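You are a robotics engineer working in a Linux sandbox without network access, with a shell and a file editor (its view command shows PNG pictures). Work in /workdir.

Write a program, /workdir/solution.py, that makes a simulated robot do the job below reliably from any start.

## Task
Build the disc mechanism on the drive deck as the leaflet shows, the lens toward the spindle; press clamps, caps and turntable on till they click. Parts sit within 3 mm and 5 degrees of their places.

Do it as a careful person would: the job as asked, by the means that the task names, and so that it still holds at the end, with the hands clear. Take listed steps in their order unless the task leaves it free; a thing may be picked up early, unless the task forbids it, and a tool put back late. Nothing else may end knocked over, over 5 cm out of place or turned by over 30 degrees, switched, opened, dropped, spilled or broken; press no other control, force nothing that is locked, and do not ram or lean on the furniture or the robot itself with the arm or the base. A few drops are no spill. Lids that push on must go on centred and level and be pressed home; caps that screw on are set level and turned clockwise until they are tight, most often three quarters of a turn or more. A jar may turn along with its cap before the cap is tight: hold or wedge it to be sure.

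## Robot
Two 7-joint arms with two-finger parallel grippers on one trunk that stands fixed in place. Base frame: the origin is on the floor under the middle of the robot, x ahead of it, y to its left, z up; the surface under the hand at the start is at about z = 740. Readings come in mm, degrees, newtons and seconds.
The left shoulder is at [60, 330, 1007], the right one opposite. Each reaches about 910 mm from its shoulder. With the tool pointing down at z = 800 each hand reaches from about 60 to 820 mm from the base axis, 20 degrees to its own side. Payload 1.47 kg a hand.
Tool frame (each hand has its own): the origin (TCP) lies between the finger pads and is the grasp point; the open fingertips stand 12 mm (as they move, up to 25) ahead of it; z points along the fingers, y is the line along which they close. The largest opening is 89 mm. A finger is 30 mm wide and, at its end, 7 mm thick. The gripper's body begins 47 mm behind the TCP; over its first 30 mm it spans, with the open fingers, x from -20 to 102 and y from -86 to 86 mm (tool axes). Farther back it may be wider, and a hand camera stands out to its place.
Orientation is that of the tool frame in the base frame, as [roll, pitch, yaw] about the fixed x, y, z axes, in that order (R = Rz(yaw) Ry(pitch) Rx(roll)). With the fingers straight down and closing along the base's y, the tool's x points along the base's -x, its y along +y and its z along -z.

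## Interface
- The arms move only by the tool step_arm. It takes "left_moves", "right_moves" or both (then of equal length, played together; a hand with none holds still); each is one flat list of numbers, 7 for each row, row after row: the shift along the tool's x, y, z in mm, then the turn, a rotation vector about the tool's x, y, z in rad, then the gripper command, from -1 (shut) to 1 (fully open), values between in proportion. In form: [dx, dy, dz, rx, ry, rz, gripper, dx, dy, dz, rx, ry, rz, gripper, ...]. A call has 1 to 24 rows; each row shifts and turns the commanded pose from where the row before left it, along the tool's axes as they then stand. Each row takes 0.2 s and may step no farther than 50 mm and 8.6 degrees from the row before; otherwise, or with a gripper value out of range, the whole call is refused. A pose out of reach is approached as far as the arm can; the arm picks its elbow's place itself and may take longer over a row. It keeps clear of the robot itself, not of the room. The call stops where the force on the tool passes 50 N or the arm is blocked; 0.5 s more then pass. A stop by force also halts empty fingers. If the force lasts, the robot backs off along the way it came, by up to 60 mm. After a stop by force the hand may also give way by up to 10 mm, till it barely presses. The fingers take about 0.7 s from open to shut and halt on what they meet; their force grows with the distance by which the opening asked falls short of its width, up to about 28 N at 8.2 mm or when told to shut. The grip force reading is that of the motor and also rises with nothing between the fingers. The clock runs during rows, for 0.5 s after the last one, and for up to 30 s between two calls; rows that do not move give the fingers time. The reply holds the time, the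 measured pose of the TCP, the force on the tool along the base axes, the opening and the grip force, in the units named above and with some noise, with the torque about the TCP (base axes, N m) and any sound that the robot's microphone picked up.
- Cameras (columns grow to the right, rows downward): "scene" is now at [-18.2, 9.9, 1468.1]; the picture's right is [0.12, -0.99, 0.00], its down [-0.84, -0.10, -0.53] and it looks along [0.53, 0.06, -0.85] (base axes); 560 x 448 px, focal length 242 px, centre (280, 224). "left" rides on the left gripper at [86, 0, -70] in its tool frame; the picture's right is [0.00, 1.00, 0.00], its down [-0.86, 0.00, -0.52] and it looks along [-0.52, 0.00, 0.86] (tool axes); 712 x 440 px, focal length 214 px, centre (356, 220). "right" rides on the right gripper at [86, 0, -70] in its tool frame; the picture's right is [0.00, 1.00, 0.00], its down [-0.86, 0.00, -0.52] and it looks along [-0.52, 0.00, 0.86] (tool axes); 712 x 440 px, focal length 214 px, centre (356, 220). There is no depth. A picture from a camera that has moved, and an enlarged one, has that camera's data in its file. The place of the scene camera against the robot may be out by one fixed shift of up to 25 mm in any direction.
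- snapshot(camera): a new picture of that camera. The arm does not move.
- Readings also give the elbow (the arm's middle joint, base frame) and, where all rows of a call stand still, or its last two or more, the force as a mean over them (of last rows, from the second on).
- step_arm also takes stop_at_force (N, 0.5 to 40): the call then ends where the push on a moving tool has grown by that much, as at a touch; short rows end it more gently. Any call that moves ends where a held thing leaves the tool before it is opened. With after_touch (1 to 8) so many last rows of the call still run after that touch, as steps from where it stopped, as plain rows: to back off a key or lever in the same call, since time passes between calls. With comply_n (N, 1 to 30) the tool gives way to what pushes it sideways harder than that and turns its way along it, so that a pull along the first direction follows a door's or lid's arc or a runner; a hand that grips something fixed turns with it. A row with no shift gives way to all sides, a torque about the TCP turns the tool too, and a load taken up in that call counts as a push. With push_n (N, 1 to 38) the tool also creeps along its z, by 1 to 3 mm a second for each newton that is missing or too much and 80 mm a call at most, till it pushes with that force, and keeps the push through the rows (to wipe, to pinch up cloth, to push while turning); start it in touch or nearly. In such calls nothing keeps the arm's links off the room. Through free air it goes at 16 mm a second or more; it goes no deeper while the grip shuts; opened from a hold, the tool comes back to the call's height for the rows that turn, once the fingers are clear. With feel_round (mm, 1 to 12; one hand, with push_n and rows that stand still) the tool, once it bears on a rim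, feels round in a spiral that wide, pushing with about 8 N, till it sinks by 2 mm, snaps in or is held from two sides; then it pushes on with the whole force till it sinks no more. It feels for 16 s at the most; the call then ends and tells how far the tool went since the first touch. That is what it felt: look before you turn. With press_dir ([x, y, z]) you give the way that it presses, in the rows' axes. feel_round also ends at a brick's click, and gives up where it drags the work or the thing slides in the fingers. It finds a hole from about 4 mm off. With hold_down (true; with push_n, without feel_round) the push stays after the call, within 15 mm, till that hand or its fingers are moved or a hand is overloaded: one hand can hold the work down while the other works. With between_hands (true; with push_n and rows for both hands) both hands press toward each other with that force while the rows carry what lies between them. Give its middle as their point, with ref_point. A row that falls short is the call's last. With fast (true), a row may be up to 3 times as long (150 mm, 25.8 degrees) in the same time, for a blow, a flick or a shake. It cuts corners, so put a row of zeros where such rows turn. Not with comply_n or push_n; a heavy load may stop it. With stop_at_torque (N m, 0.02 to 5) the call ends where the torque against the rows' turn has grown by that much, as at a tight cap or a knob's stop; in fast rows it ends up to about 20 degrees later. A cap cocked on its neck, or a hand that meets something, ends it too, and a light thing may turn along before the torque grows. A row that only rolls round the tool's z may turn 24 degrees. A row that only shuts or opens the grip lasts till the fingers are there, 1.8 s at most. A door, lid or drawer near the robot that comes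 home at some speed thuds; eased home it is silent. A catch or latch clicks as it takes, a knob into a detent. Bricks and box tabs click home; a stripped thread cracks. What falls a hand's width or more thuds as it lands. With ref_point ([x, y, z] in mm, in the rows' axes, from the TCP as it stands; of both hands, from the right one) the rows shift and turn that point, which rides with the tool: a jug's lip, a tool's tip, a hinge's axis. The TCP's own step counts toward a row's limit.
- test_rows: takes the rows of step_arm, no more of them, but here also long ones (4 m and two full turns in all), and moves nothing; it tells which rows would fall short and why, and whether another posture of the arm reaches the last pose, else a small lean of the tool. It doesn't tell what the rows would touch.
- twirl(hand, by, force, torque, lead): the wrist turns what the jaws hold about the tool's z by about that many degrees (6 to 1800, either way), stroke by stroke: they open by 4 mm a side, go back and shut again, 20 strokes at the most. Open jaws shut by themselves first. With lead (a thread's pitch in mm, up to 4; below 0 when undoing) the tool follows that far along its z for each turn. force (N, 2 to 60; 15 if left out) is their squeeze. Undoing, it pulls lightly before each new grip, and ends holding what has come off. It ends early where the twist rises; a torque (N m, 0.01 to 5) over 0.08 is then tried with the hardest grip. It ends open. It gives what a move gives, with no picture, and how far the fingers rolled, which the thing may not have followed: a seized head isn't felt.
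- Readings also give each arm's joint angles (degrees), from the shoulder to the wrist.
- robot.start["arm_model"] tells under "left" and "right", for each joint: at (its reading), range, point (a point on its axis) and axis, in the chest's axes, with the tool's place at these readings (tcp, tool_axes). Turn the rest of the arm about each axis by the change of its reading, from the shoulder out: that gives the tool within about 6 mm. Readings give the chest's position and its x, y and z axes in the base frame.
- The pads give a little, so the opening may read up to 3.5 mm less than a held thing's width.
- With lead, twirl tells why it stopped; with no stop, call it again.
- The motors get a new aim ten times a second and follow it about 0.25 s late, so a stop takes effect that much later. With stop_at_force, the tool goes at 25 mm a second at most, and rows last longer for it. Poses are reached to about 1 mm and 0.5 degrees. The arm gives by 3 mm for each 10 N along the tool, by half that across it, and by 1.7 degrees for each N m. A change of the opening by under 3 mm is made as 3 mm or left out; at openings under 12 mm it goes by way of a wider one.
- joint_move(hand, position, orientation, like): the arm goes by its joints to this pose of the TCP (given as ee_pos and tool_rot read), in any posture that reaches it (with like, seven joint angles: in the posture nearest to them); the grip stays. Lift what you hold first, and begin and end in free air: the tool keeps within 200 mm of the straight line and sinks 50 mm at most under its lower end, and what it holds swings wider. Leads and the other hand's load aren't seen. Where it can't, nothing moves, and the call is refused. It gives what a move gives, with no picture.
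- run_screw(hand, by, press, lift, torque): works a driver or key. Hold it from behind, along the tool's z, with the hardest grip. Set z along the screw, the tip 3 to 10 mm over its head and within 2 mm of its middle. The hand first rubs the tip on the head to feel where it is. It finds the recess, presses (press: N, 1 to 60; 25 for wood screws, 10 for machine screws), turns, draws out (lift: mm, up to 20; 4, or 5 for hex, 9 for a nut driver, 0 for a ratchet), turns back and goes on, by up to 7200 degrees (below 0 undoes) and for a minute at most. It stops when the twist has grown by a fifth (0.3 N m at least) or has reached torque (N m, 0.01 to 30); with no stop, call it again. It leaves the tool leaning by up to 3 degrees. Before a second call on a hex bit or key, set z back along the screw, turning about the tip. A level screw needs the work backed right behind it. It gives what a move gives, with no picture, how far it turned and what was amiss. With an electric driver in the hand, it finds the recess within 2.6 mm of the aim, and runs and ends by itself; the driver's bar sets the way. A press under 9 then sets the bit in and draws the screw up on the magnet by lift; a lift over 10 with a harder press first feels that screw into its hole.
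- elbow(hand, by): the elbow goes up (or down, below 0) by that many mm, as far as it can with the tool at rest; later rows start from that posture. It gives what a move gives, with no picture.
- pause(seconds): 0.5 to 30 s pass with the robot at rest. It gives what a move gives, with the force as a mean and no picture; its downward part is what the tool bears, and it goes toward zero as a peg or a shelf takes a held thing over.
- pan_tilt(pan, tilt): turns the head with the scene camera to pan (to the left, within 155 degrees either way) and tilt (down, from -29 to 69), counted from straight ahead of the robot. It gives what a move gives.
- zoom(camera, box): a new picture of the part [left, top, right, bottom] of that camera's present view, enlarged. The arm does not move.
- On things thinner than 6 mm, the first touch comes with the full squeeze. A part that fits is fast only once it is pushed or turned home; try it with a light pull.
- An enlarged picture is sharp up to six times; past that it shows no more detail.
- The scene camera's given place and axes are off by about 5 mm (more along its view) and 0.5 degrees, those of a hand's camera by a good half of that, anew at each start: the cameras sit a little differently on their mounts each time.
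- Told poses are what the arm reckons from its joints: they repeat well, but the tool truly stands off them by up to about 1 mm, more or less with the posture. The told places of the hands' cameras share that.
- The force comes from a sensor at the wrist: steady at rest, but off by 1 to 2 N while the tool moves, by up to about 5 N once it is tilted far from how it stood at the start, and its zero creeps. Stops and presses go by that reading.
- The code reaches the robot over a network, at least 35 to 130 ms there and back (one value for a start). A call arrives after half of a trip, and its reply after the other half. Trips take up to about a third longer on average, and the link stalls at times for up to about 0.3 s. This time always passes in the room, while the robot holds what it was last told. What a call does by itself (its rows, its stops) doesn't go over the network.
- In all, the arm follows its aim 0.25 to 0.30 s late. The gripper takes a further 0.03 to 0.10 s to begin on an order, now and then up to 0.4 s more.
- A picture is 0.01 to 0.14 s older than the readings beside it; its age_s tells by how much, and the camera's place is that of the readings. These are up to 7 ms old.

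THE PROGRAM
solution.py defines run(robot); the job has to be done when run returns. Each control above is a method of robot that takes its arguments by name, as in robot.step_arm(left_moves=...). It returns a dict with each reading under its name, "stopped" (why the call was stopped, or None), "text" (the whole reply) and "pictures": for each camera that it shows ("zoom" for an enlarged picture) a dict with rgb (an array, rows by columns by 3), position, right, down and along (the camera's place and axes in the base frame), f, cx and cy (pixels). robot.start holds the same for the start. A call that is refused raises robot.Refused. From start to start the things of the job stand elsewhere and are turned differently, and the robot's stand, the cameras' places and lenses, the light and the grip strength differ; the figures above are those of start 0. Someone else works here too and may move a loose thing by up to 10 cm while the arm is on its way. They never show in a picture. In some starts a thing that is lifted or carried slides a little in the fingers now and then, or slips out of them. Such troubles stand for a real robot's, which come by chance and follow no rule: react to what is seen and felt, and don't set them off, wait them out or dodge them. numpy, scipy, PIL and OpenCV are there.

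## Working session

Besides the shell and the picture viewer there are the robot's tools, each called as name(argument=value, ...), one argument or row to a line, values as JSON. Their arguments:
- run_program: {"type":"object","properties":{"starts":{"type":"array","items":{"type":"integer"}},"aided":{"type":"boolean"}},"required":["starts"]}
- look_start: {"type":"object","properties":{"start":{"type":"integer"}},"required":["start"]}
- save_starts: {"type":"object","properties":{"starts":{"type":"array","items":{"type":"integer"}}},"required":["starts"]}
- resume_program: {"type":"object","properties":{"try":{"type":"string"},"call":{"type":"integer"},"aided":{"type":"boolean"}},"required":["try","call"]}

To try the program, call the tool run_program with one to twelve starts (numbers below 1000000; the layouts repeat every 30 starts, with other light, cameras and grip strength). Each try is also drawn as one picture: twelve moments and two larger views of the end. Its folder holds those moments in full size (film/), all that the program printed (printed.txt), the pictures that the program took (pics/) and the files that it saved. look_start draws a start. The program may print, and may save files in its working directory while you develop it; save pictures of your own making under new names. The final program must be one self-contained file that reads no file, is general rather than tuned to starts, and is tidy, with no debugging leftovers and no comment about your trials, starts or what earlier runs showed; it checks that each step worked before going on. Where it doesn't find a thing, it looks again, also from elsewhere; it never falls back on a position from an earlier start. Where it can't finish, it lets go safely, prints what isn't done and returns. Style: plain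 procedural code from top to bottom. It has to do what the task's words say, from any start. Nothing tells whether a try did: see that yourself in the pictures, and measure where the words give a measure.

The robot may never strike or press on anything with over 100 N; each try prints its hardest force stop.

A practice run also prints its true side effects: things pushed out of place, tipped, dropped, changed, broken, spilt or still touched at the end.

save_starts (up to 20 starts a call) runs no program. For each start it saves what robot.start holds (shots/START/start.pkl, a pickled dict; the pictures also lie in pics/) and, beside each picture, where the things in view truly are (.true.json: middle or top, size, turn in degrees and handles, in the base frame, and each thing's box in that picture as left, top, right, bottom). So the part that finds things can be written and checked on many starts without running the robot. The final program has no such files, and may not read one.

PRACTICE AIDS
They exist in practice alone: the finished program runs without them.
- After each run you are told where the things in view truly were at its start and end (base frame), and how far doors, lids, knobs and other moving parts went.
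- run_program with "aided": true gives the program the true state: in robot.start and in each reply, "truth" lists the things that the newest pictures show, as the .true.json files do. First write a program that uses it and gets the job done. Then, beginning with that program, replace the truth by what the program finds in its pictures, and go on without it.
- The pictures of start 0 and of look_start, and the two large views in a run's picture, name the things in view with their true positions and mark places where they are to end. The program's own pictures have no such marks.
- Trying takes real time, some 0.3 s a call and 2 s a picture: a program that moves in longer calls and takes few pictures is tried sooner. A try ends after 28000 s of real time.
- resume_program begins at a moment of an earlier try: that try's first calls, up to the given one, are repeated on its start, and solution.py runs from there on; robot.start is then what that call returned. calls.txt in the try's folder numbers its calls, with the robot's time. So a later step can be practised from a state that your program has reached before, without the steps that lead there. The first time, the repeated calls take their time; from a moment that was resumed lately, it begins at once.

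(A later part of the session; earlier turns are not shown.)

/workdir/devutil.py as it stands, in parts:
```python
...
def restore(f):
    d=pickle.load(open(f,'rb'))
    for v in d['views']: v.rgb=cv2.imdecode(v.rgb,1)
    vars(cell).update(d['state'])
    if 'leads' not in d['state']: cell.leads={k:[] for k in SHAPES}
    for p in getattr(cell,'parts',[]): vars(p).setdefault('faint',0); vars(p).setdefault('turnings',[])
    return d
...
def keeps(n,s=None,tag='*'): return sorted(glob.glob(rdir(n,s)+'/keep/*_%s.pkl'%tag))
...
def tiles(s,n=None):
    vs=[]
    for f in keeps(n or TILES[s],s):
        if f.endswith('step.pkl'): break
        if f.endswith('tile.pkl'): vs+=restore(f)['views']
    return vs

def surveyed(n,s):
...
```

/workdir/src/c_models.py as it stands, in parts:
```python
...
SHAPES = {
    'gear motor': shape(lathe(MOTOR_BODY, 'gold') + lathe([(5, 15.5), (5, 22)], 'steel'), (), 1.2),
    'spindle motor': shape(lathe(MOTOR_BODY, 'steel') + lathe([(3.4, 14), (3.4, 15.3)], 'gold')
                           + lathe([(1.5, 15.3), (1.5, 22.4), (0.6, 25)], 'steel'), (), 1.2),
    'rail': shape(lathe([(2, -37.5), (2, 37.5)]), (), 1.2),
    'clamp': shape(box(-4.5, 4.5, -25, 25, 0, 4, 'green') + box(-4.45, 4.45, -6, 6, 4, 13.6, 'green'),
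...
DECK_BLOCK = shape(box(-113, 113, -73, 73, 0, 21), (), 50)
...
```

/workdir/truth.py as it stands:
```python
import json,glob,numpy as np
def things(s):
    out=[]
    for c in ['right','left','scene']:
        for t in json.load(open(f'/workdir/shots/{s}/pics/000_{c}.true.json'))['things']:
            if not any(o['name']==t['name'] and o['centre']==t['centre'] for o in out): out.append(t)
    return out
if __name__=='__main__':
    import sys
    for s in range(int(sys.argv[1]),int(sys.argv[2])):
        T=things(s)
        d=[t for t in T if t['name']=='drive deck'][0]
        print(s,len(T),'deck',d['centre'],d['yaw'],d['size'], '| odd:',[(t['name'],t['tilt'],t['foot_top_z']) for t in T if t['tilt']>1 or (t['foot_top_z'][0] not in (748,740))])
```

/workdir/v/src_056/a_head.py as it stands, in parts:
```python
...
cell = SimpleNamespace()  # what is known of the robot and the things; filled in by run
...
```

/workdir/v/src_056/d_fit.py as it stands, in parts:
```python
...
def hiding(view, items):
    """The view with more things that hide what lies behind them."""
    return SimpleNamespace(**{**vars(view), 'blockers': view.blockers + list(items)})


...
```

```bash
cd /workdir && cat src/g_find.py
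```

```text
# ---------------------------------------------------------------- finding the parts

def set_on(model, frame, position, height):
    """The pose, turned as the frame is, with the model's middle over the position and its foot at this height."""
    turned = pose(axes=frame[:3, :3])
    x, y, _ = position - place(turned, model.middle)
    return shift(x, y, height - place(turned, model.points)[:, 2].min()) @ turned


def on_deck(position):
    local = place(inverse(cell.deck), position)
    return local[2] > 19 and (np.abs(local[:2]) < DECK.high[:2]).all()


def grounds_near(kind, position, reach):
    """The slopes and heights at which such a part may lie near the position: flat, or tipped over the mat's edge."""
    if on_deck(position):
        return [(np.eye(4), MAT_Z + level) for level in DECK_LEVELS]
    radius, local = SHAPES[kind].radius, place(inverse(cell.mat), position)
    beyond = np.abs(local[:2]) - MAT.high[:2]
    heights = {MAT_Z: beyond.max() < reach, TABLE_Z: beyond.max() > -reach}
    grounds = [(np.eye(4), height) for height, there in heights.items() if there]
    for axis in (0, 1):
        if abs(beyond[axis] - radius / 2) < reach + radius and kind != 'rail':
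            hinge = np.cross(Z, np.sign(local[axis]) * cell.mat[:3, axis])
            grounds += [(turn(hinge, degrees), TABLE_Z) for degrees in (9, 14, 22, 33)]
    return grounds


def resting_poses(kind, position, reach, lies):
    return [set_on(SHAPES[kind], slope @ turn(Z, degrees) @ attitude, position, height)
            for slope, height in grounds_near(kind, position, reach) for attitude, yaws in lies for degrees in yaws]


def middle_of(kind, frame):
    return place(frame, SHAPES[kind].middle)


def rests(kind, frame, slack):
    """Whether the part could lie in this pose: by itself, or leaning on the mat, a stand, the deck or a part."""
    points = place(frame, SHAPES[kind].points)
    if on_deck(middle_of(kind, frame)):
        seated = [(SHAPES[part.kind], part.frame) for part in cell.parts if part.seat is not None]
        return abs(room_for(points, [(DECK_TOP, cell.deck), (DECK_BODY, cell.deck)] + seated)) < slack + 1
    middle = place(inverse(cell.mat), middle_of(kind, frame))
    on_mat = points[:, 2].min() > MAT_Z - 1
    past_edge = middle[0] < -205 or on_mat and (np.abs(middle[:2]) > MAT.high[:2] + slack).any()
    if past_edge or points[:, 2].min() < TABLE_Z - slack:
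        return False
    apart = room_for(points, [(STANDS, cell.mat), (DECK_BODY, cell.deck)] + [(MAT, cell.mat)] * (not on_mat))
    attitudes = LIES[kind] + (RARELY_LIES[kind] if kind != 'rail' else [])
    by_itself = any(abs(frame[2, 2] - attitude[2, 2]) < 1e-3 for attitude, _ in attitudes)
    others = [(SHAPES[part.kind], part.frame) for part in cell.parts if part.kind != kind and part.frame is not None]
    return apart > -slack and (apart < slack or by_itself or abs(room_for(points, others, slack)) < slack)


def likeness(views, kind, frame):
    """How well, from 0 to 1, the views show the part's paints, its telling one above all, where the pose puts them."""
    matches, telling = [True], []
    for view in views:
        points, paints = painted_points(SHAPES[kind], place(inverse(frame), view.camera[:3, 3]))
        seen = in_sight(view, place(frame, points))
        if seen.any():
            maps = paint_maps(sample(view, project(view, place(frame, points[seen]))[0], 1), cell.arms[view.hand].white)
            match = maps[paints[seen], np.arange(seen.sum())] > 0
            matches.extend(match)
            telling.extend(match[np.array(list(PAINTS))[paints[seen]] == MARK.get(kind, '')])
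    return np.sqrt(np.mean(matches) * np.mean(telling if len(telling) > 5 * len(views) else matches))


def best_view(views, position):
    """The view that shows most of what lies round the position, from nearest."""
    square = np.r_[position[:2], MAT_Z] + surface_points(box(-60, 60, -60, 60, 0, 20), 20)
    worth = [in_sight(view, square).mean() - 0.002 * np.linalg.norm(view.camera[:3, 3] - position) for view in views]
    return views[np.argmax(worth)]


def candidates(views, kinds, rare):
    """For each kind, the few places on the table that look most like it."""
    scored = {kind: [] for kind in kinds}
    for x, y in product(range(-168, 230, 64), range(-504, 540, 64)):
        centre = place(cell.mat, [x, y, 0])
        level = charted(best_view(views, centre), centre, 110)
        shown = ndimage.uniform_filter(level.paints[:, 55:-55, 55:-55], (1, 4, 4)).max((1, 2)) > 0.5
        for kind in kinds:
            unmarked = kind not in MARK or rare and kind == 'pickup'  # which may lie on its mark
            if level.seen[70:-70, 70:-70].any() and (unmarked or shown[list(PAINTS).index(MARK[kind])]):
                frames = resting_poses(kind, centre, 32, LIES[kind] + RARELY_LIES[kind] * rare)
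                slid = [slide([level], SHAPES[kind], frame, 38) for frame in frames]
                scored[kind] += [(score, middle_of(kind, frame)) for score, frame in slid if rests(kind, frame, 3.5)]
    found = {kind: [] for kind in kinds}
    for kind in kinds:
        for _, position in sorted(scored[kind], key=lambda entry: -entry[0]):
            if len(found[kind]) < 8 and all(np.linalg.norm(position - kept) > 18 for kept in found[kind]):
                found[kind].append(position)
    return found


def against_deck(views):
    """The score and best pose of a rail that has rolled against the deck, where it is a bright streak in the shadow."""
    found = []
    for view, (start, end, _) in product(views, DECK_FOOT):
        start, end = place(cell.deck, [start, end])
        along = unit(end - start)
        points = start + np.outer(np.arange(-40, np.linalg.norm(end - start) + 40), along)
        lines = np.array([points + outward * np.cross(along, Z) for outward in (-1, 0, 1, 4, 5, 6)])
        on, beside = np.log(sample(view, project(view, lines)[0], 1).reshape(2, 3, -1, 3).max((1, 3)) + 40)
        streak = np.clip(on - beside, -0.2, 0.15) * in_sight(view, lines[-1])
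        scores = 0.45 * np.convolve(streak, np.ones(RAIL_LENGTH), 'valid')
        frame = pose(points[RAIL_LENGTH // 2 + scores.argmax()]) @ aligning(Z, along)
        found.append((scores.max(), unrolled('rail', frame)))
    return max(found, key=lambda entry: entry[0])


def rough_poses(views, kind, position, reach, tumbles):
    """Poses of such a part near the position, so many leaning ones tried too: how likely, the score and the pose."""
    model = SHAPES[kind]
    twins = [(SHAPES[part.kind], part.frame) for part in cell.parts if part.frame is not None
             and (part.kind == kind and part.seat is not None or (kind, part.kind) == ('rail', 'clamp'))]
    levels = [charted(hiding(view, twins), position, 2 * model.radius + reach + 5 + 20 * on_deck(position), 1.2,
                      130 if on_deck(position) else 25, DECK_BORDERS * (kind == 'rail')) for view in views]
    found = []
    for lies, doubt in ((LIES, 0), (RARELY_LIES, 0.1 if kind == 'rail' or len(views) > 1 else 1)):
        slid = [slide(levels, model, frame, reach) for frame in resting_poses(kind, position, reach, lies[kind])]
        slid.sort(key=lambda entry: -entry[0])
        found += [(score - doubt - 2 * (not rests(kind, frame, 2.5)), score, frame) for score, frame in slid[:40]]
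    found.sort(key=lambda entry: -entry[0])
    found[4:4] = [(-np.inf, -np.inf, turned_over(frame, model.middle[2])) for _, _, frame in found[:2]]
    chance = np.random.default_rng(0)
    for trial, size in enumerate(np.geomspace(1, 0.1, tumbles)):
        index = trial % 6
        step = size * chance.normal(size=6) * [0, 0, 5, 0.4, 0.4, 0.15]
        score, frame = slide(levels, model, nudged(found[index][2] @ pose(model.middle), step) @ pose(-model.middle), 6)
        if score - 0.3 > found[index][0] and rests(kind, frame, 2.5):
            found[index] = (score - 0.3, score, frame)
    return sorted(found, key=lambda entry: -entry[0])


def locate(views, kind, position, reach):
    """The score and likeliest pose of such a part within reach of the position."""
    return rough_poses(views, kind, position, reach, 0)[0][1:]


def spot_taken(kind, frame, but=None):
    """Whether a part in this pose would lie in something else that is known."""
    model = SHAPES[kind]
    core = place(frame, model.middle + 0.6 * (model.points - model.middle))
    solid = [thing for thing in things(but) if thing[0] is not SURROUNDINGS]
    return room_for(np.vstack([core, middle_of(kind, frame)]), solid) < -3.5 * on_deck(middle_of(kind, frame))


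def mistrust(kind, frame):
    """What is taken off the score where closer looks have not found such a part; for a rail, all along that line."""
    blanks = np.reshape(cell.blanks[kind], (-1, 3))
    near = np.linalg.norm((blanks - middle_of(kind, frame))[:, :2], axis=1) < 20
    if kind == 'rail':
        local = place(inverse(frame), blanks)
        near |= np.linalg.norm(local[:, :2], axis=1) < 8 + 0.07 * np.abs(local[:, 2])
    return 0.8 * near.sum()


def gone(part, views):
    """Whether the views show the part's place on the table, and nothing like it there."""
    position = middle_of(part.kind, part.frame)
    showing = [view for view in views if in_sight(view, place(part.frame, SHAPES[part.kind].points)).all()]
    if on_deck(position) or not showing:
        return False
    scores = (score for view in showing for _, score, _ in rough_poses([view], part.kind, position, 10, 0))
    return all(score < 0.6 * LEAST_SCORE[part.kind] for score in scores)


def identify(views, rare):
    """Forget the parts that the views show to be gone, and give those without a pose the best places found."""
    if not views:
        return
    views = [hiding(view, [(DECK_BLOCK, cell.deck), (LEAFLET_BLOCK, cell.leaflet)]) for view in views]
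    for part in cell.parts:
        if part.frame is not None and gone(part, views):
            part.frame = None
    missing = [part for part in cell.parts if part.frame is None]
    kinds = [kind for kind in LEAST_SCORE if any(part.kind == kind for part in missing)]
    for kind, positions in candidates(views, kinds, rare).items():
        positions = [position for position in positions if room_for(position[None], things()) > 0]
        located = [locate([best_view(views, position)], kind, position, 7) for position in positions]
        if kind == 'rail':
            located.append(against_deck(views))
        if kind == 'spindle motor':  # its score counts its paint too little to tell it from the table's grain
            located = [(score - 1.5 * (likeness([best_view(views, frame[:3, 3])], kind, frame) < 0.15), frame)
                       for score, frame in located]
        leads = sorted(((score - mistrust(kind, frame), frame) for score, frame in located), key=lambda lead: -lead[0])
        cell.leads[kind] += leads
        for score, frame in leads:
            free = [part for part in missing if part.kind == kind and part.frame is None]
            note('candidate', kind, score, frame, spot_taken(kind, frame))
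            if free and score > LEAST_SCORE[kind] and not spot_taken(kind, frame):
                free[0].frame = frame


def sweep(hand, higher=0):
    """Pictures of this hand's side of the table, strip by strip."""
    views = []
    set_opening(hand, FULL_GAP)
    for y in np.arange(-375, 430, 133)[::SIDE[hand]]:
        tool = cell.mat @ shift(-10, y, 0) @ turn(Z, -90 * SIDE[hand]) @ shift(50 - higher, 0, 220 + higher / 2) @ DOWN
        if SIDE[hand] * place(cell.mat, y * Y)[1] > 0 and travel(hand, tool):
            hold_still()
            views += [look(hand, place(cell.mat, [x, y, 0]), 105) for x in (-100, 85)]
            keep('tile', views[-2:])
    return views


def unrolled(kind, frame):
    """The pose, for a rail with its x axis as nearly down as can be."""
    across = unit(np.cross(Z, frame[:3, 2]))
    return pose(frame[:3, 3], np.c_[np.cross(across, frame[:3, 2]), across, frame[:3, 2]]) if kind == 'rail' else frame


def turned_over(frame, height):
    """The pose turned upside down about the point at this height on its axis."""
    return frame @ shift(z=height) @ turn(X, 180) @ shift(z=-height)


def fit_near(views, kind, rough):
    return fit(views, SHAPES[kind], rough, known=(rough, firmness(2, 5)))


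def cap_way_up(views, frame):
    """The pose of a cap on end, turned over if need be: only its lower end has a dark hole."""
    turned = turned_over(frame, SHAPES['cap'].middle[2])
    hole_up, hole_down = (turned, frame) if frame[2, 2] > 0 else (frame, turned)
    rings = [place(hole_up, circle(np.zeros(3), radius, 1)[:, :3]) for radius in (1, 3.8)]
    hole, face = [np.median([sample(view, project(view, ring)[0], 1)[:, 0] for view in views]) for ring in rings]
    note('hole', hole / face)
    return hole_up if hole < 0.7 * face else hole_down


def top_shown(views, kind, frame, height):
    """How well, from 0 to 1, the views bear out those of the part's edges that lie over this height."""
    edges = SHAPES[kind].edges[SHAPES[kind].edges[:, 2] > height]
    flanks = [outline(SHAPES[kind], place(inverse(frame), view.camera[:3, 3])) for view in views]
    return np.mean([match_edges(view, np.vstack([edges, flank[flank[:, 2] > height]]), frame, 0.5)[3].mean()
                    for view, flank in zip(views, flanks)])


def disc_way_up(views, kind, frame):
    """The pose of a gear or the turntable, turned over if need be: only its upper side shows a hub."""
    half = SHAPES[kind].cones[0, 5] / 2
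    hub_up = fit_near(views, kind, frame if frame[2, 2] > 0 else turned_over(fit_near(views, kind, frame)[0], half))[0]
    shown = top_shown(views, kind, hub_up, SHAPES[kind].high[2] - 0.1)
    note('hub', shown)
    if frame[2, 2] > 0:
        return frame if shown > 0.3 else turned_over(hub_up, half)
    return hub_up if shown > 0.55 else frame


def motor_way_round(views, kind, frame):
    """The pose of a motor on its side, turned end for end if need be: only one end has a shaft."""
    half = MOTOR_BODY[-1][1] / 2
    level = pose(place(frame, half * Z)) @ aligning(frame[:3, 2], frame[:3, 2] * (1 - Z)) @ pose(axes=frame[:3, :3])
    guesses = [way for lying in (frame, level @ shift(z=-half)) for way in (lying, turned_over(lying, half))]
    fitted = [fit_near(views, kind, guess) for guess in guesses]
    note('shaft', [(entry[1], top_shown(views, kind, entry[0], 2 * half + 1)) for entry in fitted])
    return max(fitted, key=lambda entry: entry[1] + top_shown(views, kind, entry[0], 2 * half + 1))[0]


def right_way_up(views, kind, frame):
    """The pose, turned over if need be for the parts whose outline is alike either way up."""
    if kind == 'cap' and abs(frame[2, 2]) > 0.8:
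        return cap_way_up(views, frame)
    if kind in (*PINS, 'turntable') and abs(frame[2, 2]) > 0.5:
        return disc_way_up(views, kind, frame)
    if kind.endswith('motor') and abs(frame[2, 2]) < 0.4:
        return motor_way_round(views, kind, frame)
    return frame


def levelled(part, frame):
    """The pose set flat on the mat, the table or the deck's top; None where the part plainly does not lie so."""
    kind, middle = part.kind, middle_of(part.kind, frame)
    for attitude, _ in LIES[kind] + [UPRIGHT] * (kind != 'rail'):
        if kind in ('clamp', 'pickup') or abs(attitude[2, 2]) > 0.9:
            axis, wanted = frame[:3, :3] @ attitude[2, :3], Z
        else:
            axis, wanted = frame[:3, 2], frame[:3, 2] * [1, 1, 0]
        for height in (MAT_Z + DECK_LEVELS[0],) if on_deck(middle) else (MAT_Z, TABLE_Z):
            flat = set_on(SHAPES[kind], aligning(axis, wanted) @ frame, middle, height)
            free = rests(kind, flat, 1) and room_for(place(flat, SHAPES[kind].points), things(part)) > -1
            if max(angle(axis, wanted) / 3.5, abs(middle_of(kind, flat)[2] - middle[2]) / 2.5) < (1.6 if free else 1):
                return flat
    return None


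def stereo_views(hand, point, reach, facing):
    """Two close pictures of a place, taken side by side, by this hand and turned as in facing if that can be."""
    ground = shift(*point[:2], MAT_Z + 35 * on_deck(point))
    yaws = sorted(range(-150, 181, 30), key=abs)
    for beyond, hand, height, degrees in product((60, 100), (hand, other(hand)), (150, 190, 240), yaws):
        middle = ground @ turn(Z, heading(facing) + 180 + degrees) @ shift(beyond, 0, height - 70) @ DOWN
        pair = [middle @ shift(y=y) for y in (-50, 50)]
        pair.sort(key=lambda tool: np.linalg.norm(tool[:3, 3] - cell.arms[hand].aim[:3, 3]))
        fingers = finger_points(cell.arms[hand].opening)
        free = all(room_for(place(tool, fingers), things()) > 8 and within_reach(hand, tool)
                   for tool in (*pair, middle))
        if free and travel(hand, pair[0]):
            hold_still()
            first = look(hand, point, reach)
            move(hand, pair[1], 34)
            hold_still()
            return [first, look(hand, point, reach)]
    return []


def exact_pose(views, kind, position, tumbles):
    """The score, fitted pose and support of the likeliest pose, or of the one that scores best if it fits better."""
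    found = rough_poses(views, kind, position, 16, tumbles)
    fitted = [(score, *fit_near(views, kind, right_way_up(views, kind, rough)))
              for _, score, rough in (found[0], max(found, key=lambda entry: entry[1]))]
    return fitted[int(fitted[1][2] > fitted[0][2] + 0.1)]


def examine(hand, part, facing):
    """Look closely at where the part should lie and take its exact pose. Tells whether it is there."""
    kind, model, position = part.kind, SHAPES[part.kind], middle_of(part.kind, part.frame)
    views = stereo_views(hand, position, model.radius + 22, facing)
    keep('examine', views, kind=kind, position=position)
    if not views:
        return False
    score, frame = against_deck(views)
    if kind == 'rail' and score > LEAST_SCORE[kind] and np.linalg.norm(frame[:3, 3] - position) < 16:
        part.frame = frame
        return True
    found = []
    for tumbles in (1200,) if on_deck(position) else (0, 1200):
        found.append(exact_pose(views, kind, position, tumbles))
        score, frame, support = found[0] if found[0][2] > found[-1][2] + 0.15 else found[-1]
        note('examine', kind, score, support, likeness(views, kind, frame), frame, np.zeros(6), tumbles)
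        needed = 1.15 if tumbles and support > SURE_SUPPORT.get(kind, 0.47) else 1.62 - part.faint
        plain = score / LEAST_SCORE[kind] + support > needed and support > (0.25 if tumbles else 0.4)
        if plain and likeness(views, kind, frame) > 0.3 - part.faint and not spot_taken(kind, frame, part):
            flat = levelled(part, frame)
            if flat is not None:
                frame = fit(views, model, flat, (1, 0.7, 0.5, 0.3), lying_flat(flat, 3))[0]
            part.frame = unrolled(kind, frame)
            return True
    return False


def search_views(part, views):
    keep('search', views)
    for rare in (False, True):
        if part.frame is None:
            identify(views, rare)


def views_round(hand, position):
    """Pictures from high up of all that lies round a place, by this hand if that can be."""
    ground = np.r_[position[:2], MAT_Z]
    for hand in (hand, other(hand)):
        facing = cell.arms[hand].aim[:3, 0]
        stations = viewpoints(hand, ground, 290, 0) or viewpoints(hand, ground, 260, 100)
        if stations and travel(hand, min(stations, key=lambda tool: angle(tool[:3, 0], facing))):
            set_opening(hand, FULL_GAP)
            hold_still()
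            return [look(hand, position + side * cell.arms[hand].aim[:3, 0], 100) for side in (-60, 60)]
    return []


def follow_lead(part, least):
    """Give the part the best place found in this search, if its score is at least this share of a plain one."""
    leads = [(score, frame) for score, frame in cell.leads[part.kind] if not spot_taken(part.kind, frame)]
    score, frame = max(leads, key=lambda lead: lead[0], default=(-np.inf, None))
    note('lead', score, frame)
    if score > least * LEAST_SCORE[part.kind]:
        part.frame = frame


def search_deck(hand, part):
    """Look for a part that may have fallen on the deck."""
    for x in (-58, 58):
        views = stereo_views(hand, place(cell.deck, [x, 0, 30]), 85, cell.arms[hand].aim)
        keep('searchdeck', views, kind=part.kind, x=x)
        for dx, y in product((-28, 28), (-48, 0, 48)) if views else ():
            score, frame = locate(views, part.kind, place(cell.deck, [x + dx, y, 30]), 36)
            if likeness(views, part.kind, frame) > 0.25:
                cell.leads[part.kind].append((score - mistrust(part.kind, frame), frame))
    follow_lead(part, 0.8)


def write_off(part):
    """Note that the part was not to be had where it seemed to lie."""
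    cell.blanks[part.kind].append(middle_of(part.kind, part.frame))
    part.frame = None


def search_for(hand, part):
    """Look for a part round where it was, on the deck, and all over the table; at last a faint lead will do."""
    cell.leads[part.kind] = []
    if part.missed_at is not None:
        search_views(part, views_round(hand, part.missed_at))
    if part.frame is None and part.lifted:
        search_deck(hand, part)
    for side in (hand, other(hand)):
        if part.frame is None:
            search_views(part, sweep(side, 60 if part.missed_at is None or part.faint else 0))
    if part.frame is None and part.faint and not part.lifted:
        search_deck(hand, part)
    if part.frame is None:
        follow_lead(part, 0.1)
        part.faint = min(part.faint + 0.15, 0.45)
    note('searched', part.kind, part.frame)
```

```bash
cd /workdir; cat t5.py; ls; diff -r v/src_056 src | head -150
```

```text
from devutil import *
import devutil
for a in sys.argv[1:]:
    n,s=map(int,a.split(':')); vs=surveyed(n,s); t0=time.time(); T=true_things(s%30); log=[]
    cell.parts=[SimpleNamespace(kind=KIND[t['name']],frame=None,seat=None) for t in T if t['name'] in KIND]
    devutil.note=lambda *a: log.append(a)
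    identify(vs,False); out=[]
    for k in SHAPES:
        tr=[np.array(t['centre']) for t in T if KIND.get(t['name'])==k]
        r=[(a[2],0,min(np.linalg.norm(middle_of(k,a[3])-c) for c in tr),0,place(inverse(cell.mat),a[3][:3,3])[:2].round()) for a in log if a[0]=='candidate' and a[1]==k and not a[4]]
        good=[x for x in r if x[2]<16][:len(tr)]; bad=[x for x in r if x[2]>=16]
        out.append('%s %s|%s'%(k[:4],' '.join('%.1f'%x[0]+('(d%.0f)'%x[2] if x[2]>3 else '') for x in good),' '.join('%.1f'%x[0]+(str(x[4]) if x[0]>LEAST_SCORE[k]-.3 else '') for x in bad[:1]))+(' MISS' if len(good)<len(tr) else '')+(' WRONG %s'%bad[0][4] if bad and (len(good)<len(tr) or bad[0][0]>min(x[0] for x in good)) else ''))
    print(s,'%.0f s'%(time.time()-t0),'; '.join(o for o in out if o[:4] in ('spin','rail','whit','pick') or 'W' in o or 'M' in o))
brief.sh
build.py
crop.py
devutil.py
e1.py
exstat.py
inhand.py
lint.py
mont.py
o1.txt
o2.txt
pics
plotlay.py
q1.py
q10.py
q11.py
q12.py
q13.py
q14.py
q15.py
q16.py
q17.py
q18.py
q19.py
q2.py
q20.py
q21.py
q3.py
q4.py
q5.py
q6.py
q7.py
q8.py
q9.py
resume.py
resume2.py
runs
shots
solution.py
src
start0
step.py
sub.py
summ.py
synth.py
t10.py
t11.py
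t12.py
t13.py
t14.py
t15.py
t16.py
t17.py
t18.py
t19.py
t2.py
t20.py
t21.py
t22.py
t23.py
t24.py
t25.py
t26.py
t27.py
t28.py
t3.py
t4.py
t5.py
t6.py
t7.py
t8.py
t9.py
t_bundle.py
t_ortho.py
truth.py
unused.py
v
x1.py
x2.py
x3.py
x_drop.py
x_feel.py
x_rail.py
x_resume.py
diff -r v/src_056/c_models.py src/c_models.py
66a67
> SURE_SUPPORT = {'spindle motor': 0.42, 'rail': 1}  # the share of edges borne out that makes up for a low score
diff -r v/src_056/g_find.py src/g_find.py
168c168,169
<     return all(locate([view], part.kind, position, 10)[0] < 0.6 * LEAST_SCORE[part.kind] for view in showing)
---
>     scores = (score for view in showing for _, score, _ in rough_poses([view], part.kind, position, 10, 0))
>     return all(score < 0.6 * LEAST_SCORE[part.kind] for score in scores)
185a187,189
>         if kind == 'spindle motor':  # its score counts its paint too little to tell it from the table's grain
>             located = [(score - 1.5 * (likeness([best_view(views, frame[:3, 3])], kind, frame) < 0.15), frame)
>                        for score, frame in located]
232a237,244
> def top_shown(views, kind, frame, height):
>     """How well, from 0 to 1, the views bear out those of the part's edges that lie over this height."""
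>     edges = SHAPES[kind].edges[SHAPES[kind].edges[:, 2] > height]
>     flanks = [outline(SHAPES[kind], place(inverse(frame), view.camera[:3, 3])) for view in views]
>     return np.mean([match_edges(view, np.vstack([edges, flank[flank[:, 2] > height]]), frame, 0.5)[3].mean()
>                     for view, flank in zip(views, flanks)])
> 
> 
235,236c247
<     model = SHAPES[kind]
<     half, top = model.cones[0, 5] / 2, model.edges[model.edges[:, 2] > model.high[2] - 0.1]
---
>     half = SHAPES[kind].cones[0, 5] / 2
238c249
<     shown = np.mean([match_edges(view, top, hub_up, 0.5)[3] for view in views])
---
>     shown = top_shown(views, kind, hub_up, SHAPES[kind].high[2] - 0.1)
244a256,265
> def motor_way_round(views, kind, frame):
>     """The pose of a motor on its side, turned end for end if need be: only one end has a shaft."""
>     half = MOTOR_BODY[-1][1] / 2
>     level = pose(place(frame, half * Z)) @ aligning(frame[:3, 2], frame[:3, 2] * (1 - Z)) @ pose(axes=frame[:3, :3])
>     guesses = [way for lying in (frame, level @ shift(z=-half)) for way in (lying, turned_over(lying, half))]
>     fitted = [fit_near(views, kind, guess) for guess in guesses]
>     note('shaft', [(entry[1], top_shown(views, kind, entry[0], 2 * half + 1)) for entry in fitted])
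>     return max(fitted, key=lambda entry: entry[1] + top_shown(views, kind, entry[0], 2 * half + 1))[0]
> 
> 
250a272,273
>     if kind.endswith('motor') and abs(frame[2, 2]) < 0.4:
>         return motor_way_round(views, kind, frame)
308a332
>     found = []
310c334,335
<         score, frame, support = exact_pose(views, kind, position, tumbles)
---
>         found.append(exact_pose(views, kind, position, tumbles))
>         score, frame, support = found[0] if found[0][2] > found[-1][2] + 0.15 else found[-1]
312c337
<         needed = 1.2 if tumbles and support > 0.47 and kind != 'rail' else 1.62 - part.faint
---
>         needed = 1.15 if tumbles and support > SURE_SUPPORT.get(kind, 0.47) else 1.62 - part.faint
```

```bash
cd /workdir && export OMP_NUM_THREADS=1 OPENBLAS_NUM_THREADS=1 && grep -n "def surveyed" -A14 devutil.py; (timeout 500 python3 t5.py 56:440 56:441 56:443 56:447 > v/t5a.txt 2>&1 &) ; timeout 500 python3 t5.py 55:410 55:413 55:416 55:419 > v/t5b.txt 2>&1; sleep 10; cat v/t5a.txt v/t5b.txt
```

```text
110:def surveyed(n,s):
111-    c='/workdir/v/leaf_%d_%d.npy'%(n,s)
112-    if not os.path.exists(c):
113-        ov=restore(keeps(n,s,'overview')[0])['views']; find_mat(ov); find_leaflet(ov); np.save(c,cell.leaflet)
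114-    vs=[hiding(v,[(DECK_BLOCK,cell.deck)]) for v in tiles(s,n)]
115-    cell.mat=fit(vs,MAT_TOP,cell.mat,(6,4,3,2,1.5,1,.7),lying_flat(cell.mat))[0]
116-    fit_leaflet(vs,np.load(c))
117-    cell.leads={k:[] for k in SHAPES}; cell.blanks={k:[] for k in SHAPES}
118-    return vs
Traceback (most recent call last):
  File "/workdir/t5.py", line 4, in <module>
    n,s=map(int,a.split(':')); vs=surveyed(n,s); t0=time.time(); T=true_things(s%30); log=[]
                                  ~~~~~~~~^^^^^
  File "/workdir/devutil.py", line 113, in surveyed
    ov=restore(keeps(n,s,'overview')[0])['views']; find_mat(ov); find_leaflet(ov); np.save(c,cell.leaflet)
                                                   ~~~~~~~~^^^^
TypeError: find_mat() missing 1 required positional argument: 'scene'
Traceback (most recent call last):
  File "/workdir/t5.py", line 4, in <module>
    n,s=map(int,a.split(':')); vs=surveyed(n,s); t0=time.time(); T=true_things(s%30); log=[]
                                  ~~~~~~~~^^^^^
  File "/workdir/devutil.py", line 113, in surveyed
    ov=restore(keeps(n,s,'overview')[0])['views']; find_mat(ov); find_leaflet(ov); np.save(c,cell.leaflet)
                                                   ~~~~~~~~^^^^
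TypeError: find_mat() missing 1 required positional argument: 'scene'
```

```bash
cd /workdir && sed -n 60,125p devutil.py; cat src/z_run.py
```

```text
        M=build(SimpleNamespace(**P)); Ms=[build(SimpleNamespace(**{**P,k:P[k]+1e-5})) for k in names]
        N=np.eye(n+6*len(groups)); N[:n,:n]*=soft/r**2; b=np.zeros(len(N)); Q=[]
        for gi,g in enumerate(groups):
            f=g['frame']; sl=slice(n+6*gi,n+6*gi+6); N[sl,sl]=firmness(4*r,20*r)+g['known'][1]; b[sl]=g['known'][1]@offset(g['known'][0],f)
            for v in g['views']:
                eye=place(inverse(f),v.camera[:3,3]); e=alledges(M,eye)
                m=(cast(M,eye,e[:,:3]-eye).min(1)>1)&in_sight(v,place(f,e[:,:3]))&(np.abs((unit(e[:,:3]-eye)*e[:,3:]).sum(1))<.96)
                if m.sum()<4: continue
                pts,nr,d,q=match_edges(v,e[m],f,r); nl=nr@f[:3,:3]
                J=np.zeros((m.sum(),len(N)))
                for j,M2 in enumerate(Ms):
                    e2=alledges(M2,eye)
                    if e2.shape==e.shape:
                        dd=(e2[m,:3]-e[m,:3])/1e-5; dd[np.abs(dd).max(1)>50]=0; J[:,j]=(dd*nl).sum(1)
                J[:,sl]=np.c_[nr,np.cross(pts-f[:3,3],nr)]
                w=q/(.25+r)**2; N+=J.T@(J*w[:,None]); b+=J.T@(w*d); Q.append(q)
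        x=np.linalg.solve(N,b)
        for j,k in enumerate(names): P[k]+=x[j]
        for gi,g in enumerate(groups): g['frame']=nudged(g['frame'],x[n+6*gi:n+6*gi+6])
    print(' '.join(f'{k}={P[k]:.2f}' for k in P),'| q %.2f'%np.concatenate(Q).mean())
    return P,build(SimpleNamespace(**P))
def note(*a): pass
def keep(*a,**k): pass
def restore(f):
    d=pickle.load(open(f,'rb'))
    for v in d['views']: v.rgb=cv2.imdecode(v.rgb,1)
    vars(cell).update(d['state'])
    if 'leads' not in d['state']: cell.leads={k:[] for k in SHAPES}
    for p in getattr(cell,'parts',[]): vars(p).setdefault('faint',0); vars(p).setdefault('turnings',[])
    return d
def rundir(n): return glob.glob('/workdir/runs/%03d_*'%n)[0]
def kept(n,i): return restore(glob.glob(rundir(n)+'/keep/%03d_*'%i)[0])
def rdir(n,s=None): return glob.glob('/workdir/runs/%03d_start%s'%(n,'*' if s is None else s))[0]
def keeps(n,s=None,tag='*'): return sorted(glob.glob(rdir(n,s)+'/keep/*_%s.pkl'%tag))
def K(n,s,i): return restore(glob.glob(rdir(n,s)+'/keep/%03d_*'%i)[0])
def ray(v,px,frame=np.eye(4)):
    c=inverse(frame)@v.camera; return c[:3,3],unit(c[:3,:3]@np.r_[(np.array(px)-v.centre)/v.f,1])
def tri(rays):
    A=sum(np.eye(3)-np.outer(d,d) for o,d in rays); b=sum((np.eye(3)-np.outer(d,d))@o for o,d in rays); p=np.linalg.solve(A,b)
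    return p.round(1),[round(np.linalg.norm(np.cross(p-o,d)),1) for o,d in rays]
KIND={'silver spindle motor':'spindle motor','gold gear motor':'gear motor','large cream gear':'cream gear','white gear':'white gear','orange gear':'orange gear','small blue gear':'blue gear','steel guide rail':'rail','laser pickup':'pickup','red gear cap':'cap','green rail clamp':'clamp','black turntable':'turntable'}
from truth import things as true_things
TILES={2:11,**{s:12 for s in (7,8,10,11,13,15,16,17,18)}}
def tiles(s,n=None):
    vs=[]
    for f in keeps(n or TILES[s],s):
        if f.endswith('step.pkl'): break
        if f.endswith('tile.pkl'): vs+=restore(f)['views']
    return vs

def surveyed(n,s):
    c='/workdir/v/leaf_%d_%d.npy'%(n,s)
    if not os.path.exists(c):
        ov=restore(keeps(n,s,'overview')[0])['views']; find_mat(ov); find_leaflet(ov); np.save(c,cell.leaflet)
    vs=[hiding(v,[(DECK_BLOCK,cell.deck)]) for v in tiles(s,n)]
    cell.mat=fit(vs,MAT_TOP,cell.mat,(6,4,3,2,1.5,1,.7),lying_flat(cell.mat))[0]
    fit_leaflet(vs,np.load(c))
    cell.leads={k:[] for k in SHAPES}; cell.blanks={k:[] for k in SHAPES}
    return vs
# ---------------------------------------------------------------- the job

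def begin(robot):
    cell.robot, cell.reading, cell.clicked = robot, robot.start, False
    cell.mat, cell.deck, cell.leaflet, cell.deck_seen = None, None, None, False
    cell.arms, cell.seatings = {}, {}
    cell.blanks, cell.leads = {kind: [] for kind in SHAPES}, {kind: [] for kind in SHAPES}
    cell.parts = [SimpleNamespace(kind=kind, frame=None, seat=None, lifted=False, missed_at=None, faint=0,
                                  failed=[], turnings=[]) for kind, _, _ in STEPS]
    chest = pose(robot.start['chest position'], np.array(robot.start['chest axes']).T)
    for hand in HANDS:
        model = robot.start['arm_model'][hand]
        cell.arms[hand] = SimpleNamespace(
            chest=chest, joints=np.radians(model['at']), points=np.array(model['point']),
            axes=unit(np.array(model['axis'])), tool=pose(model['tcp'], np.array(model['tool_axes']).T),
            opening=FULL_GAP, parked=False, holds=None, grip=None, width=0, taken_at=None,
            sag=0.0, mount=np.eye(4), sightings=[], white=np.ones(3))
        cell.arms[hand].aim = tool_pose(hand)


def both_views():
    hold_still()
    return [hand_view(hand, cell.robot.snapshot(camera=hand)['pictures'][hand]) for hand in HANDS]


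def get_bearings():
    """Find mat, leaflet and deck, looking again from further out till each hand has made out the deck."""
    views = both_views()
    scene = make_view(cell.robot.snapshot(camera='scene')['pictures']['scene'])
    if cell.mat is None:
        find_mat(views, scene)
    for outward in (0, 12, -12):
        for hand in HANDS[::-1]:
            rise_clear(hand)
            gain_room(hand)
            swing_clear(hand, READY + outward * np.array([0, 1, 0, -1, 0, 0, 1]))
            cell.arms[hand].parked = False
        views += both_views()
        keep('overview', views)
        if find_mat(views, scene):
            find_leaflet(views)
            find_deck(views)
            cell.deck_seen = any([study_deck(hand) for hand in HANDS])
        if cell.deck_seen:
            break
    return cell.deck_seen


def feel_height(hand):
    """Touch the deck's bare top lightly, to learn how far the tool truly stands under its told height."""
    arm, standing = cell.arms[hand], over_origin(0, LEAST_GAP, 0, 0)
    tool = min((cell.deck @ BARE_SPOT @ turn(Z, degrees) @ standing for degrees in (0, 30, 180, 210)),
               key=lambda tool: strain(hand, tool, None))
    set_opening(hand, LEAST_GAP)
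    if not within_reach(hand, tool) or not travel(hand, raised(tool, 10)):
        return
    unloaded = tool_force(hand)[2]
    for _ in range(12):
        move(hand, raised(arm.aim, -1.6))
        if tool_force(hand)[2] - unloaded > 4:
            arm.sag = tool_pose(hand)[2, 3] - tool[2, 3]
            arm.chest, arm.aim = raised(arm.chest, -arm.sag), raised(arm.aim, -arm.sag)
            note('sag', hand, arm.sag, tool_force(hand)[2] - unloaded)
            break
    move(hand, raised(arm.aim, 70))


def survey():
    """Look the table over with both hands, to place mat and leaflet exactly and to find the parts."""
    views = []
    for hand in HANDS[::-1]:
        feel_height(hand)
        views += [hiding(view, [(DECK_BLOCK, cell.deck)]) for view in sweep(hand)]
    cell.mat = fit(views, MAT_TOP, cell.mat, (6, 4, 3, 2, 1.5, 1, 0.7), lying_flat(cell.mat))[0]
    fit_leaflet(views, cell.leaflet)
    identify(views, False)


def build(steps):
    """Do the steps in their order. Gives those that are left undone."""
    for index, (kind, seat, entry) in enumerate(steps):
        keep('step', [])
        try:
            done = assemble(kind, seat, entry)
        except cell.robot.Refused as refusal:
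            print('A call was refused:', refusal)
            done = False
        note('STEP', kind, done)
        if not done:
            return steps[index:]
    return []


def still_sits(part):
    """Look, from several sides if need be, whether the part is still in its seat."""
    for hand in sorted(HANDS, key=lambda hand: cell.arms[hand].parked):
        for tool in viewpoints(hand, part.frame[:3, 3], 160, 40)[::3]:
            if travel(hand, tool) and sits(hand, part, part.seat):
                return True
    return False


def check_pickup():
    """The pickup lies loose on its rails: put it back if later steps have shifted it. Gives what is left undone."""
    pickup = next(part for part in cell.parts if part.kind == 'pickup')
    if still_sits(pickup):
        return []
    pickup.seat = None
    return build([step for step in STEPS if step[0] == 'pickup'])


def run(robot):
    begin(robot)
    undone = STEPS
    if get_bearings():
        survey()
        undone = build(STEPS) or check_pickup()
    for hand in HANDS:
        if cell.arms[hand].holds:
            set_down(hand, cell.arms[hand].holds, [])
        park(hand)
    print('Not fitted: ' + ', '.join(kind for kind, _, _ in undone) if undone else 'The mechanism is built.')
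```

```bash
cd /workdir && export OMP_NUM_THREADS=1 OPENBLAS_NUM_THREADS=1 && python3 - <<'E'
s=open('devutil.py').read()
i=s.index('def surveyed')
s=s[:i]+'''def surveyed(n,s):
    raw=tiles(s,n); restore(keeps(n,s,'step')[0])
    vs=[hiding(v,[(DECK_BLOCK,cell.deck)]) for v in raw]
    cell.leads={k:[] for k in SHAPES}; cell.blanks={k:[] for k in SHAPES}
    return vs
'''
open('devutil.py','w').write(s)
E
(timeout 560 python3 t5.py 56:440 56:441 56:443 56:447 50:22 56:421 > v/t5a.txt 2>&1 &) ; timeout 560 python3 t5.py 55:410 55:414 55:415 55:416 55:418 55:419 > v/t5b.txt 2>&1; sleep 10; cat v/t5a.txt v/t5b.txt
```

```text
410 37 s spin 6.4|; rail 5.9 5.3|1.4; pick 7.8|1.2; whit 7.2|3.0
414 30 s spin 6.3|; rail 5.6 4.3(d4)|1.4; pick 7.5|1.7; whit 7.9|3.1
415 28 s spin 5.6|; rail 4.4 4.4(d4)|0.1; pick 8.0|2.3; whit 7.6|2.4
416 32 s spin 6.7|; rail 6.3 5.9|4.0[  73. -169.]; pick 6.9|1.0; whit 7.0|2.9
418 28 s spin 6.8|; rail 5.5(d3) 4.7(d3)|2.9[ 100. -440.]; pick 7.7|2.3; whit 7.1|3.0
419 26 s spin 6.4|3.9[ -72. -367.]; rail 4.7 4.6(d4)|1.2; pick |1.6 MISS WRONG [-61. 272.]; whit 7.4|2.8
```

```bash
cd /workdir && sleep 30; cat v/t5a.txt; grep -n "candidate pickup\|STEP\|searched" runs/055_start419/log.txt | head -30; python3 -c "
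from truth import things
for t in things(29): print(t['name'], t['centre'])"
```

```text
440 35 s spin 6.2|; rail 5.0 5.0|1.7; pick 7.8|1.2; whit 6.6|3.1
441 33 s spin 5.6|; rail 5.6 4.6|1.9; pick 6.9|1.3; whit 7.5|3.0
443 35 s spin 3.8|; rail 6.0 4.2|2.7[-115.  386.]; pick 8.4|1.4; whit 6.7|3.2
447 30 s spin 5.6|; rail 4.6(d4) 3.9|1.1; pick 7.3|1.3; whit 7.4|3.1
22 29 s spin 5.8|; rail 7.0 6.8(d5)|2.0; pick 7.8|; whit 7.6|3.1
421 32 s spin 6.8|; rail 6.4|1.3 MISS WRONG [ 207. -151.]; pick 8.0|1.6; whit 7.5|2.9
50:298/c109/k8 candidate pickup 1.56 pose([398.70 299.03 767.56] z[-0.07 -0.01 -1.00] h10.0) False
51:298/c109/k8 candidate pickup 1.37 pose([397.08 266.97 748.00] z[0.00 0.00 1.00] h-48.0) True
52:298/c109/k8 candidate pickup 1.34 pose([367.41 279.29 767.56] z[0.03 0.06 -1.00] h-120.0) False
53:298/c109/k8 candidate pickup 0.28 pose([325.89 309.25 748.00] z[0.00 0.00 1.00] h128.0) False
86:406/c144/k13 candidate pickup 3.21 pose([329.19 318.70 773.80] z[0.94 0.34 -0.00] h-70.0) False
87:406/c144/k13 candidate pickup 1.81 pose([408.39 236.99 748.00] z[0.00 0.00 1.00] h-56.0) True
88:406/c144/k13 candidate pickup 1.33 pose([496.48 424.76 748.00] z[0.00 0.00 1.00] h40.0) True
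89:406/c144/k13 candidate pickup 1.33 pose([518.61 216.11 748.00] z[0.00 0.00 1.00] h96.0) False
90:406/c144/k13 candidate pickup 1.11 pose([493.98 400.16 748.00] z[0.00 0.00 1.00] h-128.0) True
91:406/c144/k13 candidate pickup 0.86 pose([361.54 262.44 748.00] z[0.00 0.00 1.00] h-104.0) False
92:406/c144/k13 candidate pickup 0.84 pose([537.97 244.26 748.00] z[0.00 0.00 1.00] h128.0) True
107:785/c144/k13 candidate pickup 3.62 pose([309.25 367.10 773.80] z[0.94 0.34 -0.00] h-70.0) False
108:785/c144/k13 candidate pickup 3.57 pose([353.66 352.29 761.60] z[-0.87 -0.50 0.00] h-150.0) False
109:785/c144/k13 candidate pickup 3.52 pose([335.43 397.17 761.60] z[-0.87 -0.50 0.00] h-150.0) False
110:785/c144/k13 candidate pickup 3.47 pose([296.38 398.21 757.20] z[0.94 0.34 -0.02] h-75.8) False
111:785/c144/k13 candidate pickup 3.21 pose([347.62 368.30 773.80] z[-0.87 -0.50 -0.00] h120.0) False
112:785/c144/k13 candidate pickup 3.02 pose([392.01 600.55 759.56] z[0.00 0.07 -1.00] h-90.0) False
113:785/c144/k13 candidate pickup 2.98 pose([425.14 588.69 765.80] z[-0.94 -0.34 0.00] h-70.0) False
114:785/c144/k13 candidate pickup 2.83 pose([331.25 314.62 773.80] z[0.94 0.34 0.00] h110.0) False
121:787/c144/k13 searched gear motor pose([428.77 532.89 757.46] z[-0.56 0.56 -0.62] h-45.0)
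130:857/c154/k15 candidate pickup 6.56 pose([536.17 -334.04 748.00] z[0.00 0.00 1.00] h136.0) False
131:857/c154/k15 candidate pickup 3.88 pose([537.77 -345.30 740.00] z[0.00 0.00 1.00] h136.0) True
132:857/c154/k15 candidate pickup 2.81 pose([526.23 -323.57 748.00] z[0.00 0.00 1.00] h-48.0) True
133:857/c154/k15 candidate pickup 1.80 pose([547.65 -305.75 748.00] z[0.00 0.00 1.00] h48.0) True
134:857/c154/k15 candidate pickup 1.43 pose([593.47 -125.32 748.00] z[0.00 0.00 1.00] h144.0) True
135:857/c154/k15 candidate pickup 1.22 pose([648.87 -82.25 748.00] z[0.00 0.00 1.00] h-64.0) True
136:857/c154/k15 candidate pickup 1.01 pose([479.89 -371.87 742.98] z[0.04 -0.15 0.99] h71.7) False
137:857/c154/k15 searched gear motor pose([622.04 -91.61 759.98] z[0.87 0.50 0.00] h30.0)
158:1017/c220/k23 STEP gear motor True
180:1112/c274/k30 searched gear motor pose([473.38 -170.09 748.00] z[0.00 0.00 1.00] h0.0)
drive deck [438.0, 28.0, 777.0]
silver spindle motor [442.0, -235.0, 760.0]
gold gear motor [554.0, -257.0, 759.0]
gold gear motor [492.0, -270.0, 759.0]
large cream gear [290.0, 336.0, 755.0]
white gear [497.0, 428.0, 755.0]
orange gear [401.0, 255.0, 755.0]
small blue gear [496.0, 314.0, 755.0]
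steel guide rail [462.0, -139.0, 750.0]
steel guide rail [737.0, -237.0, 750.0]
laser pickup [536.0, -334.0, 757.0]
red gear cap [488.0, 354.0, 754.0]
red gear cap [407.0, 472.0, 746.0]
green rail clamp [608.0, -49.0, 752.0]
green rail clamp [582.0, -132.0, 752.0]
black turntable [523.0, 234.0, 755.0]
```

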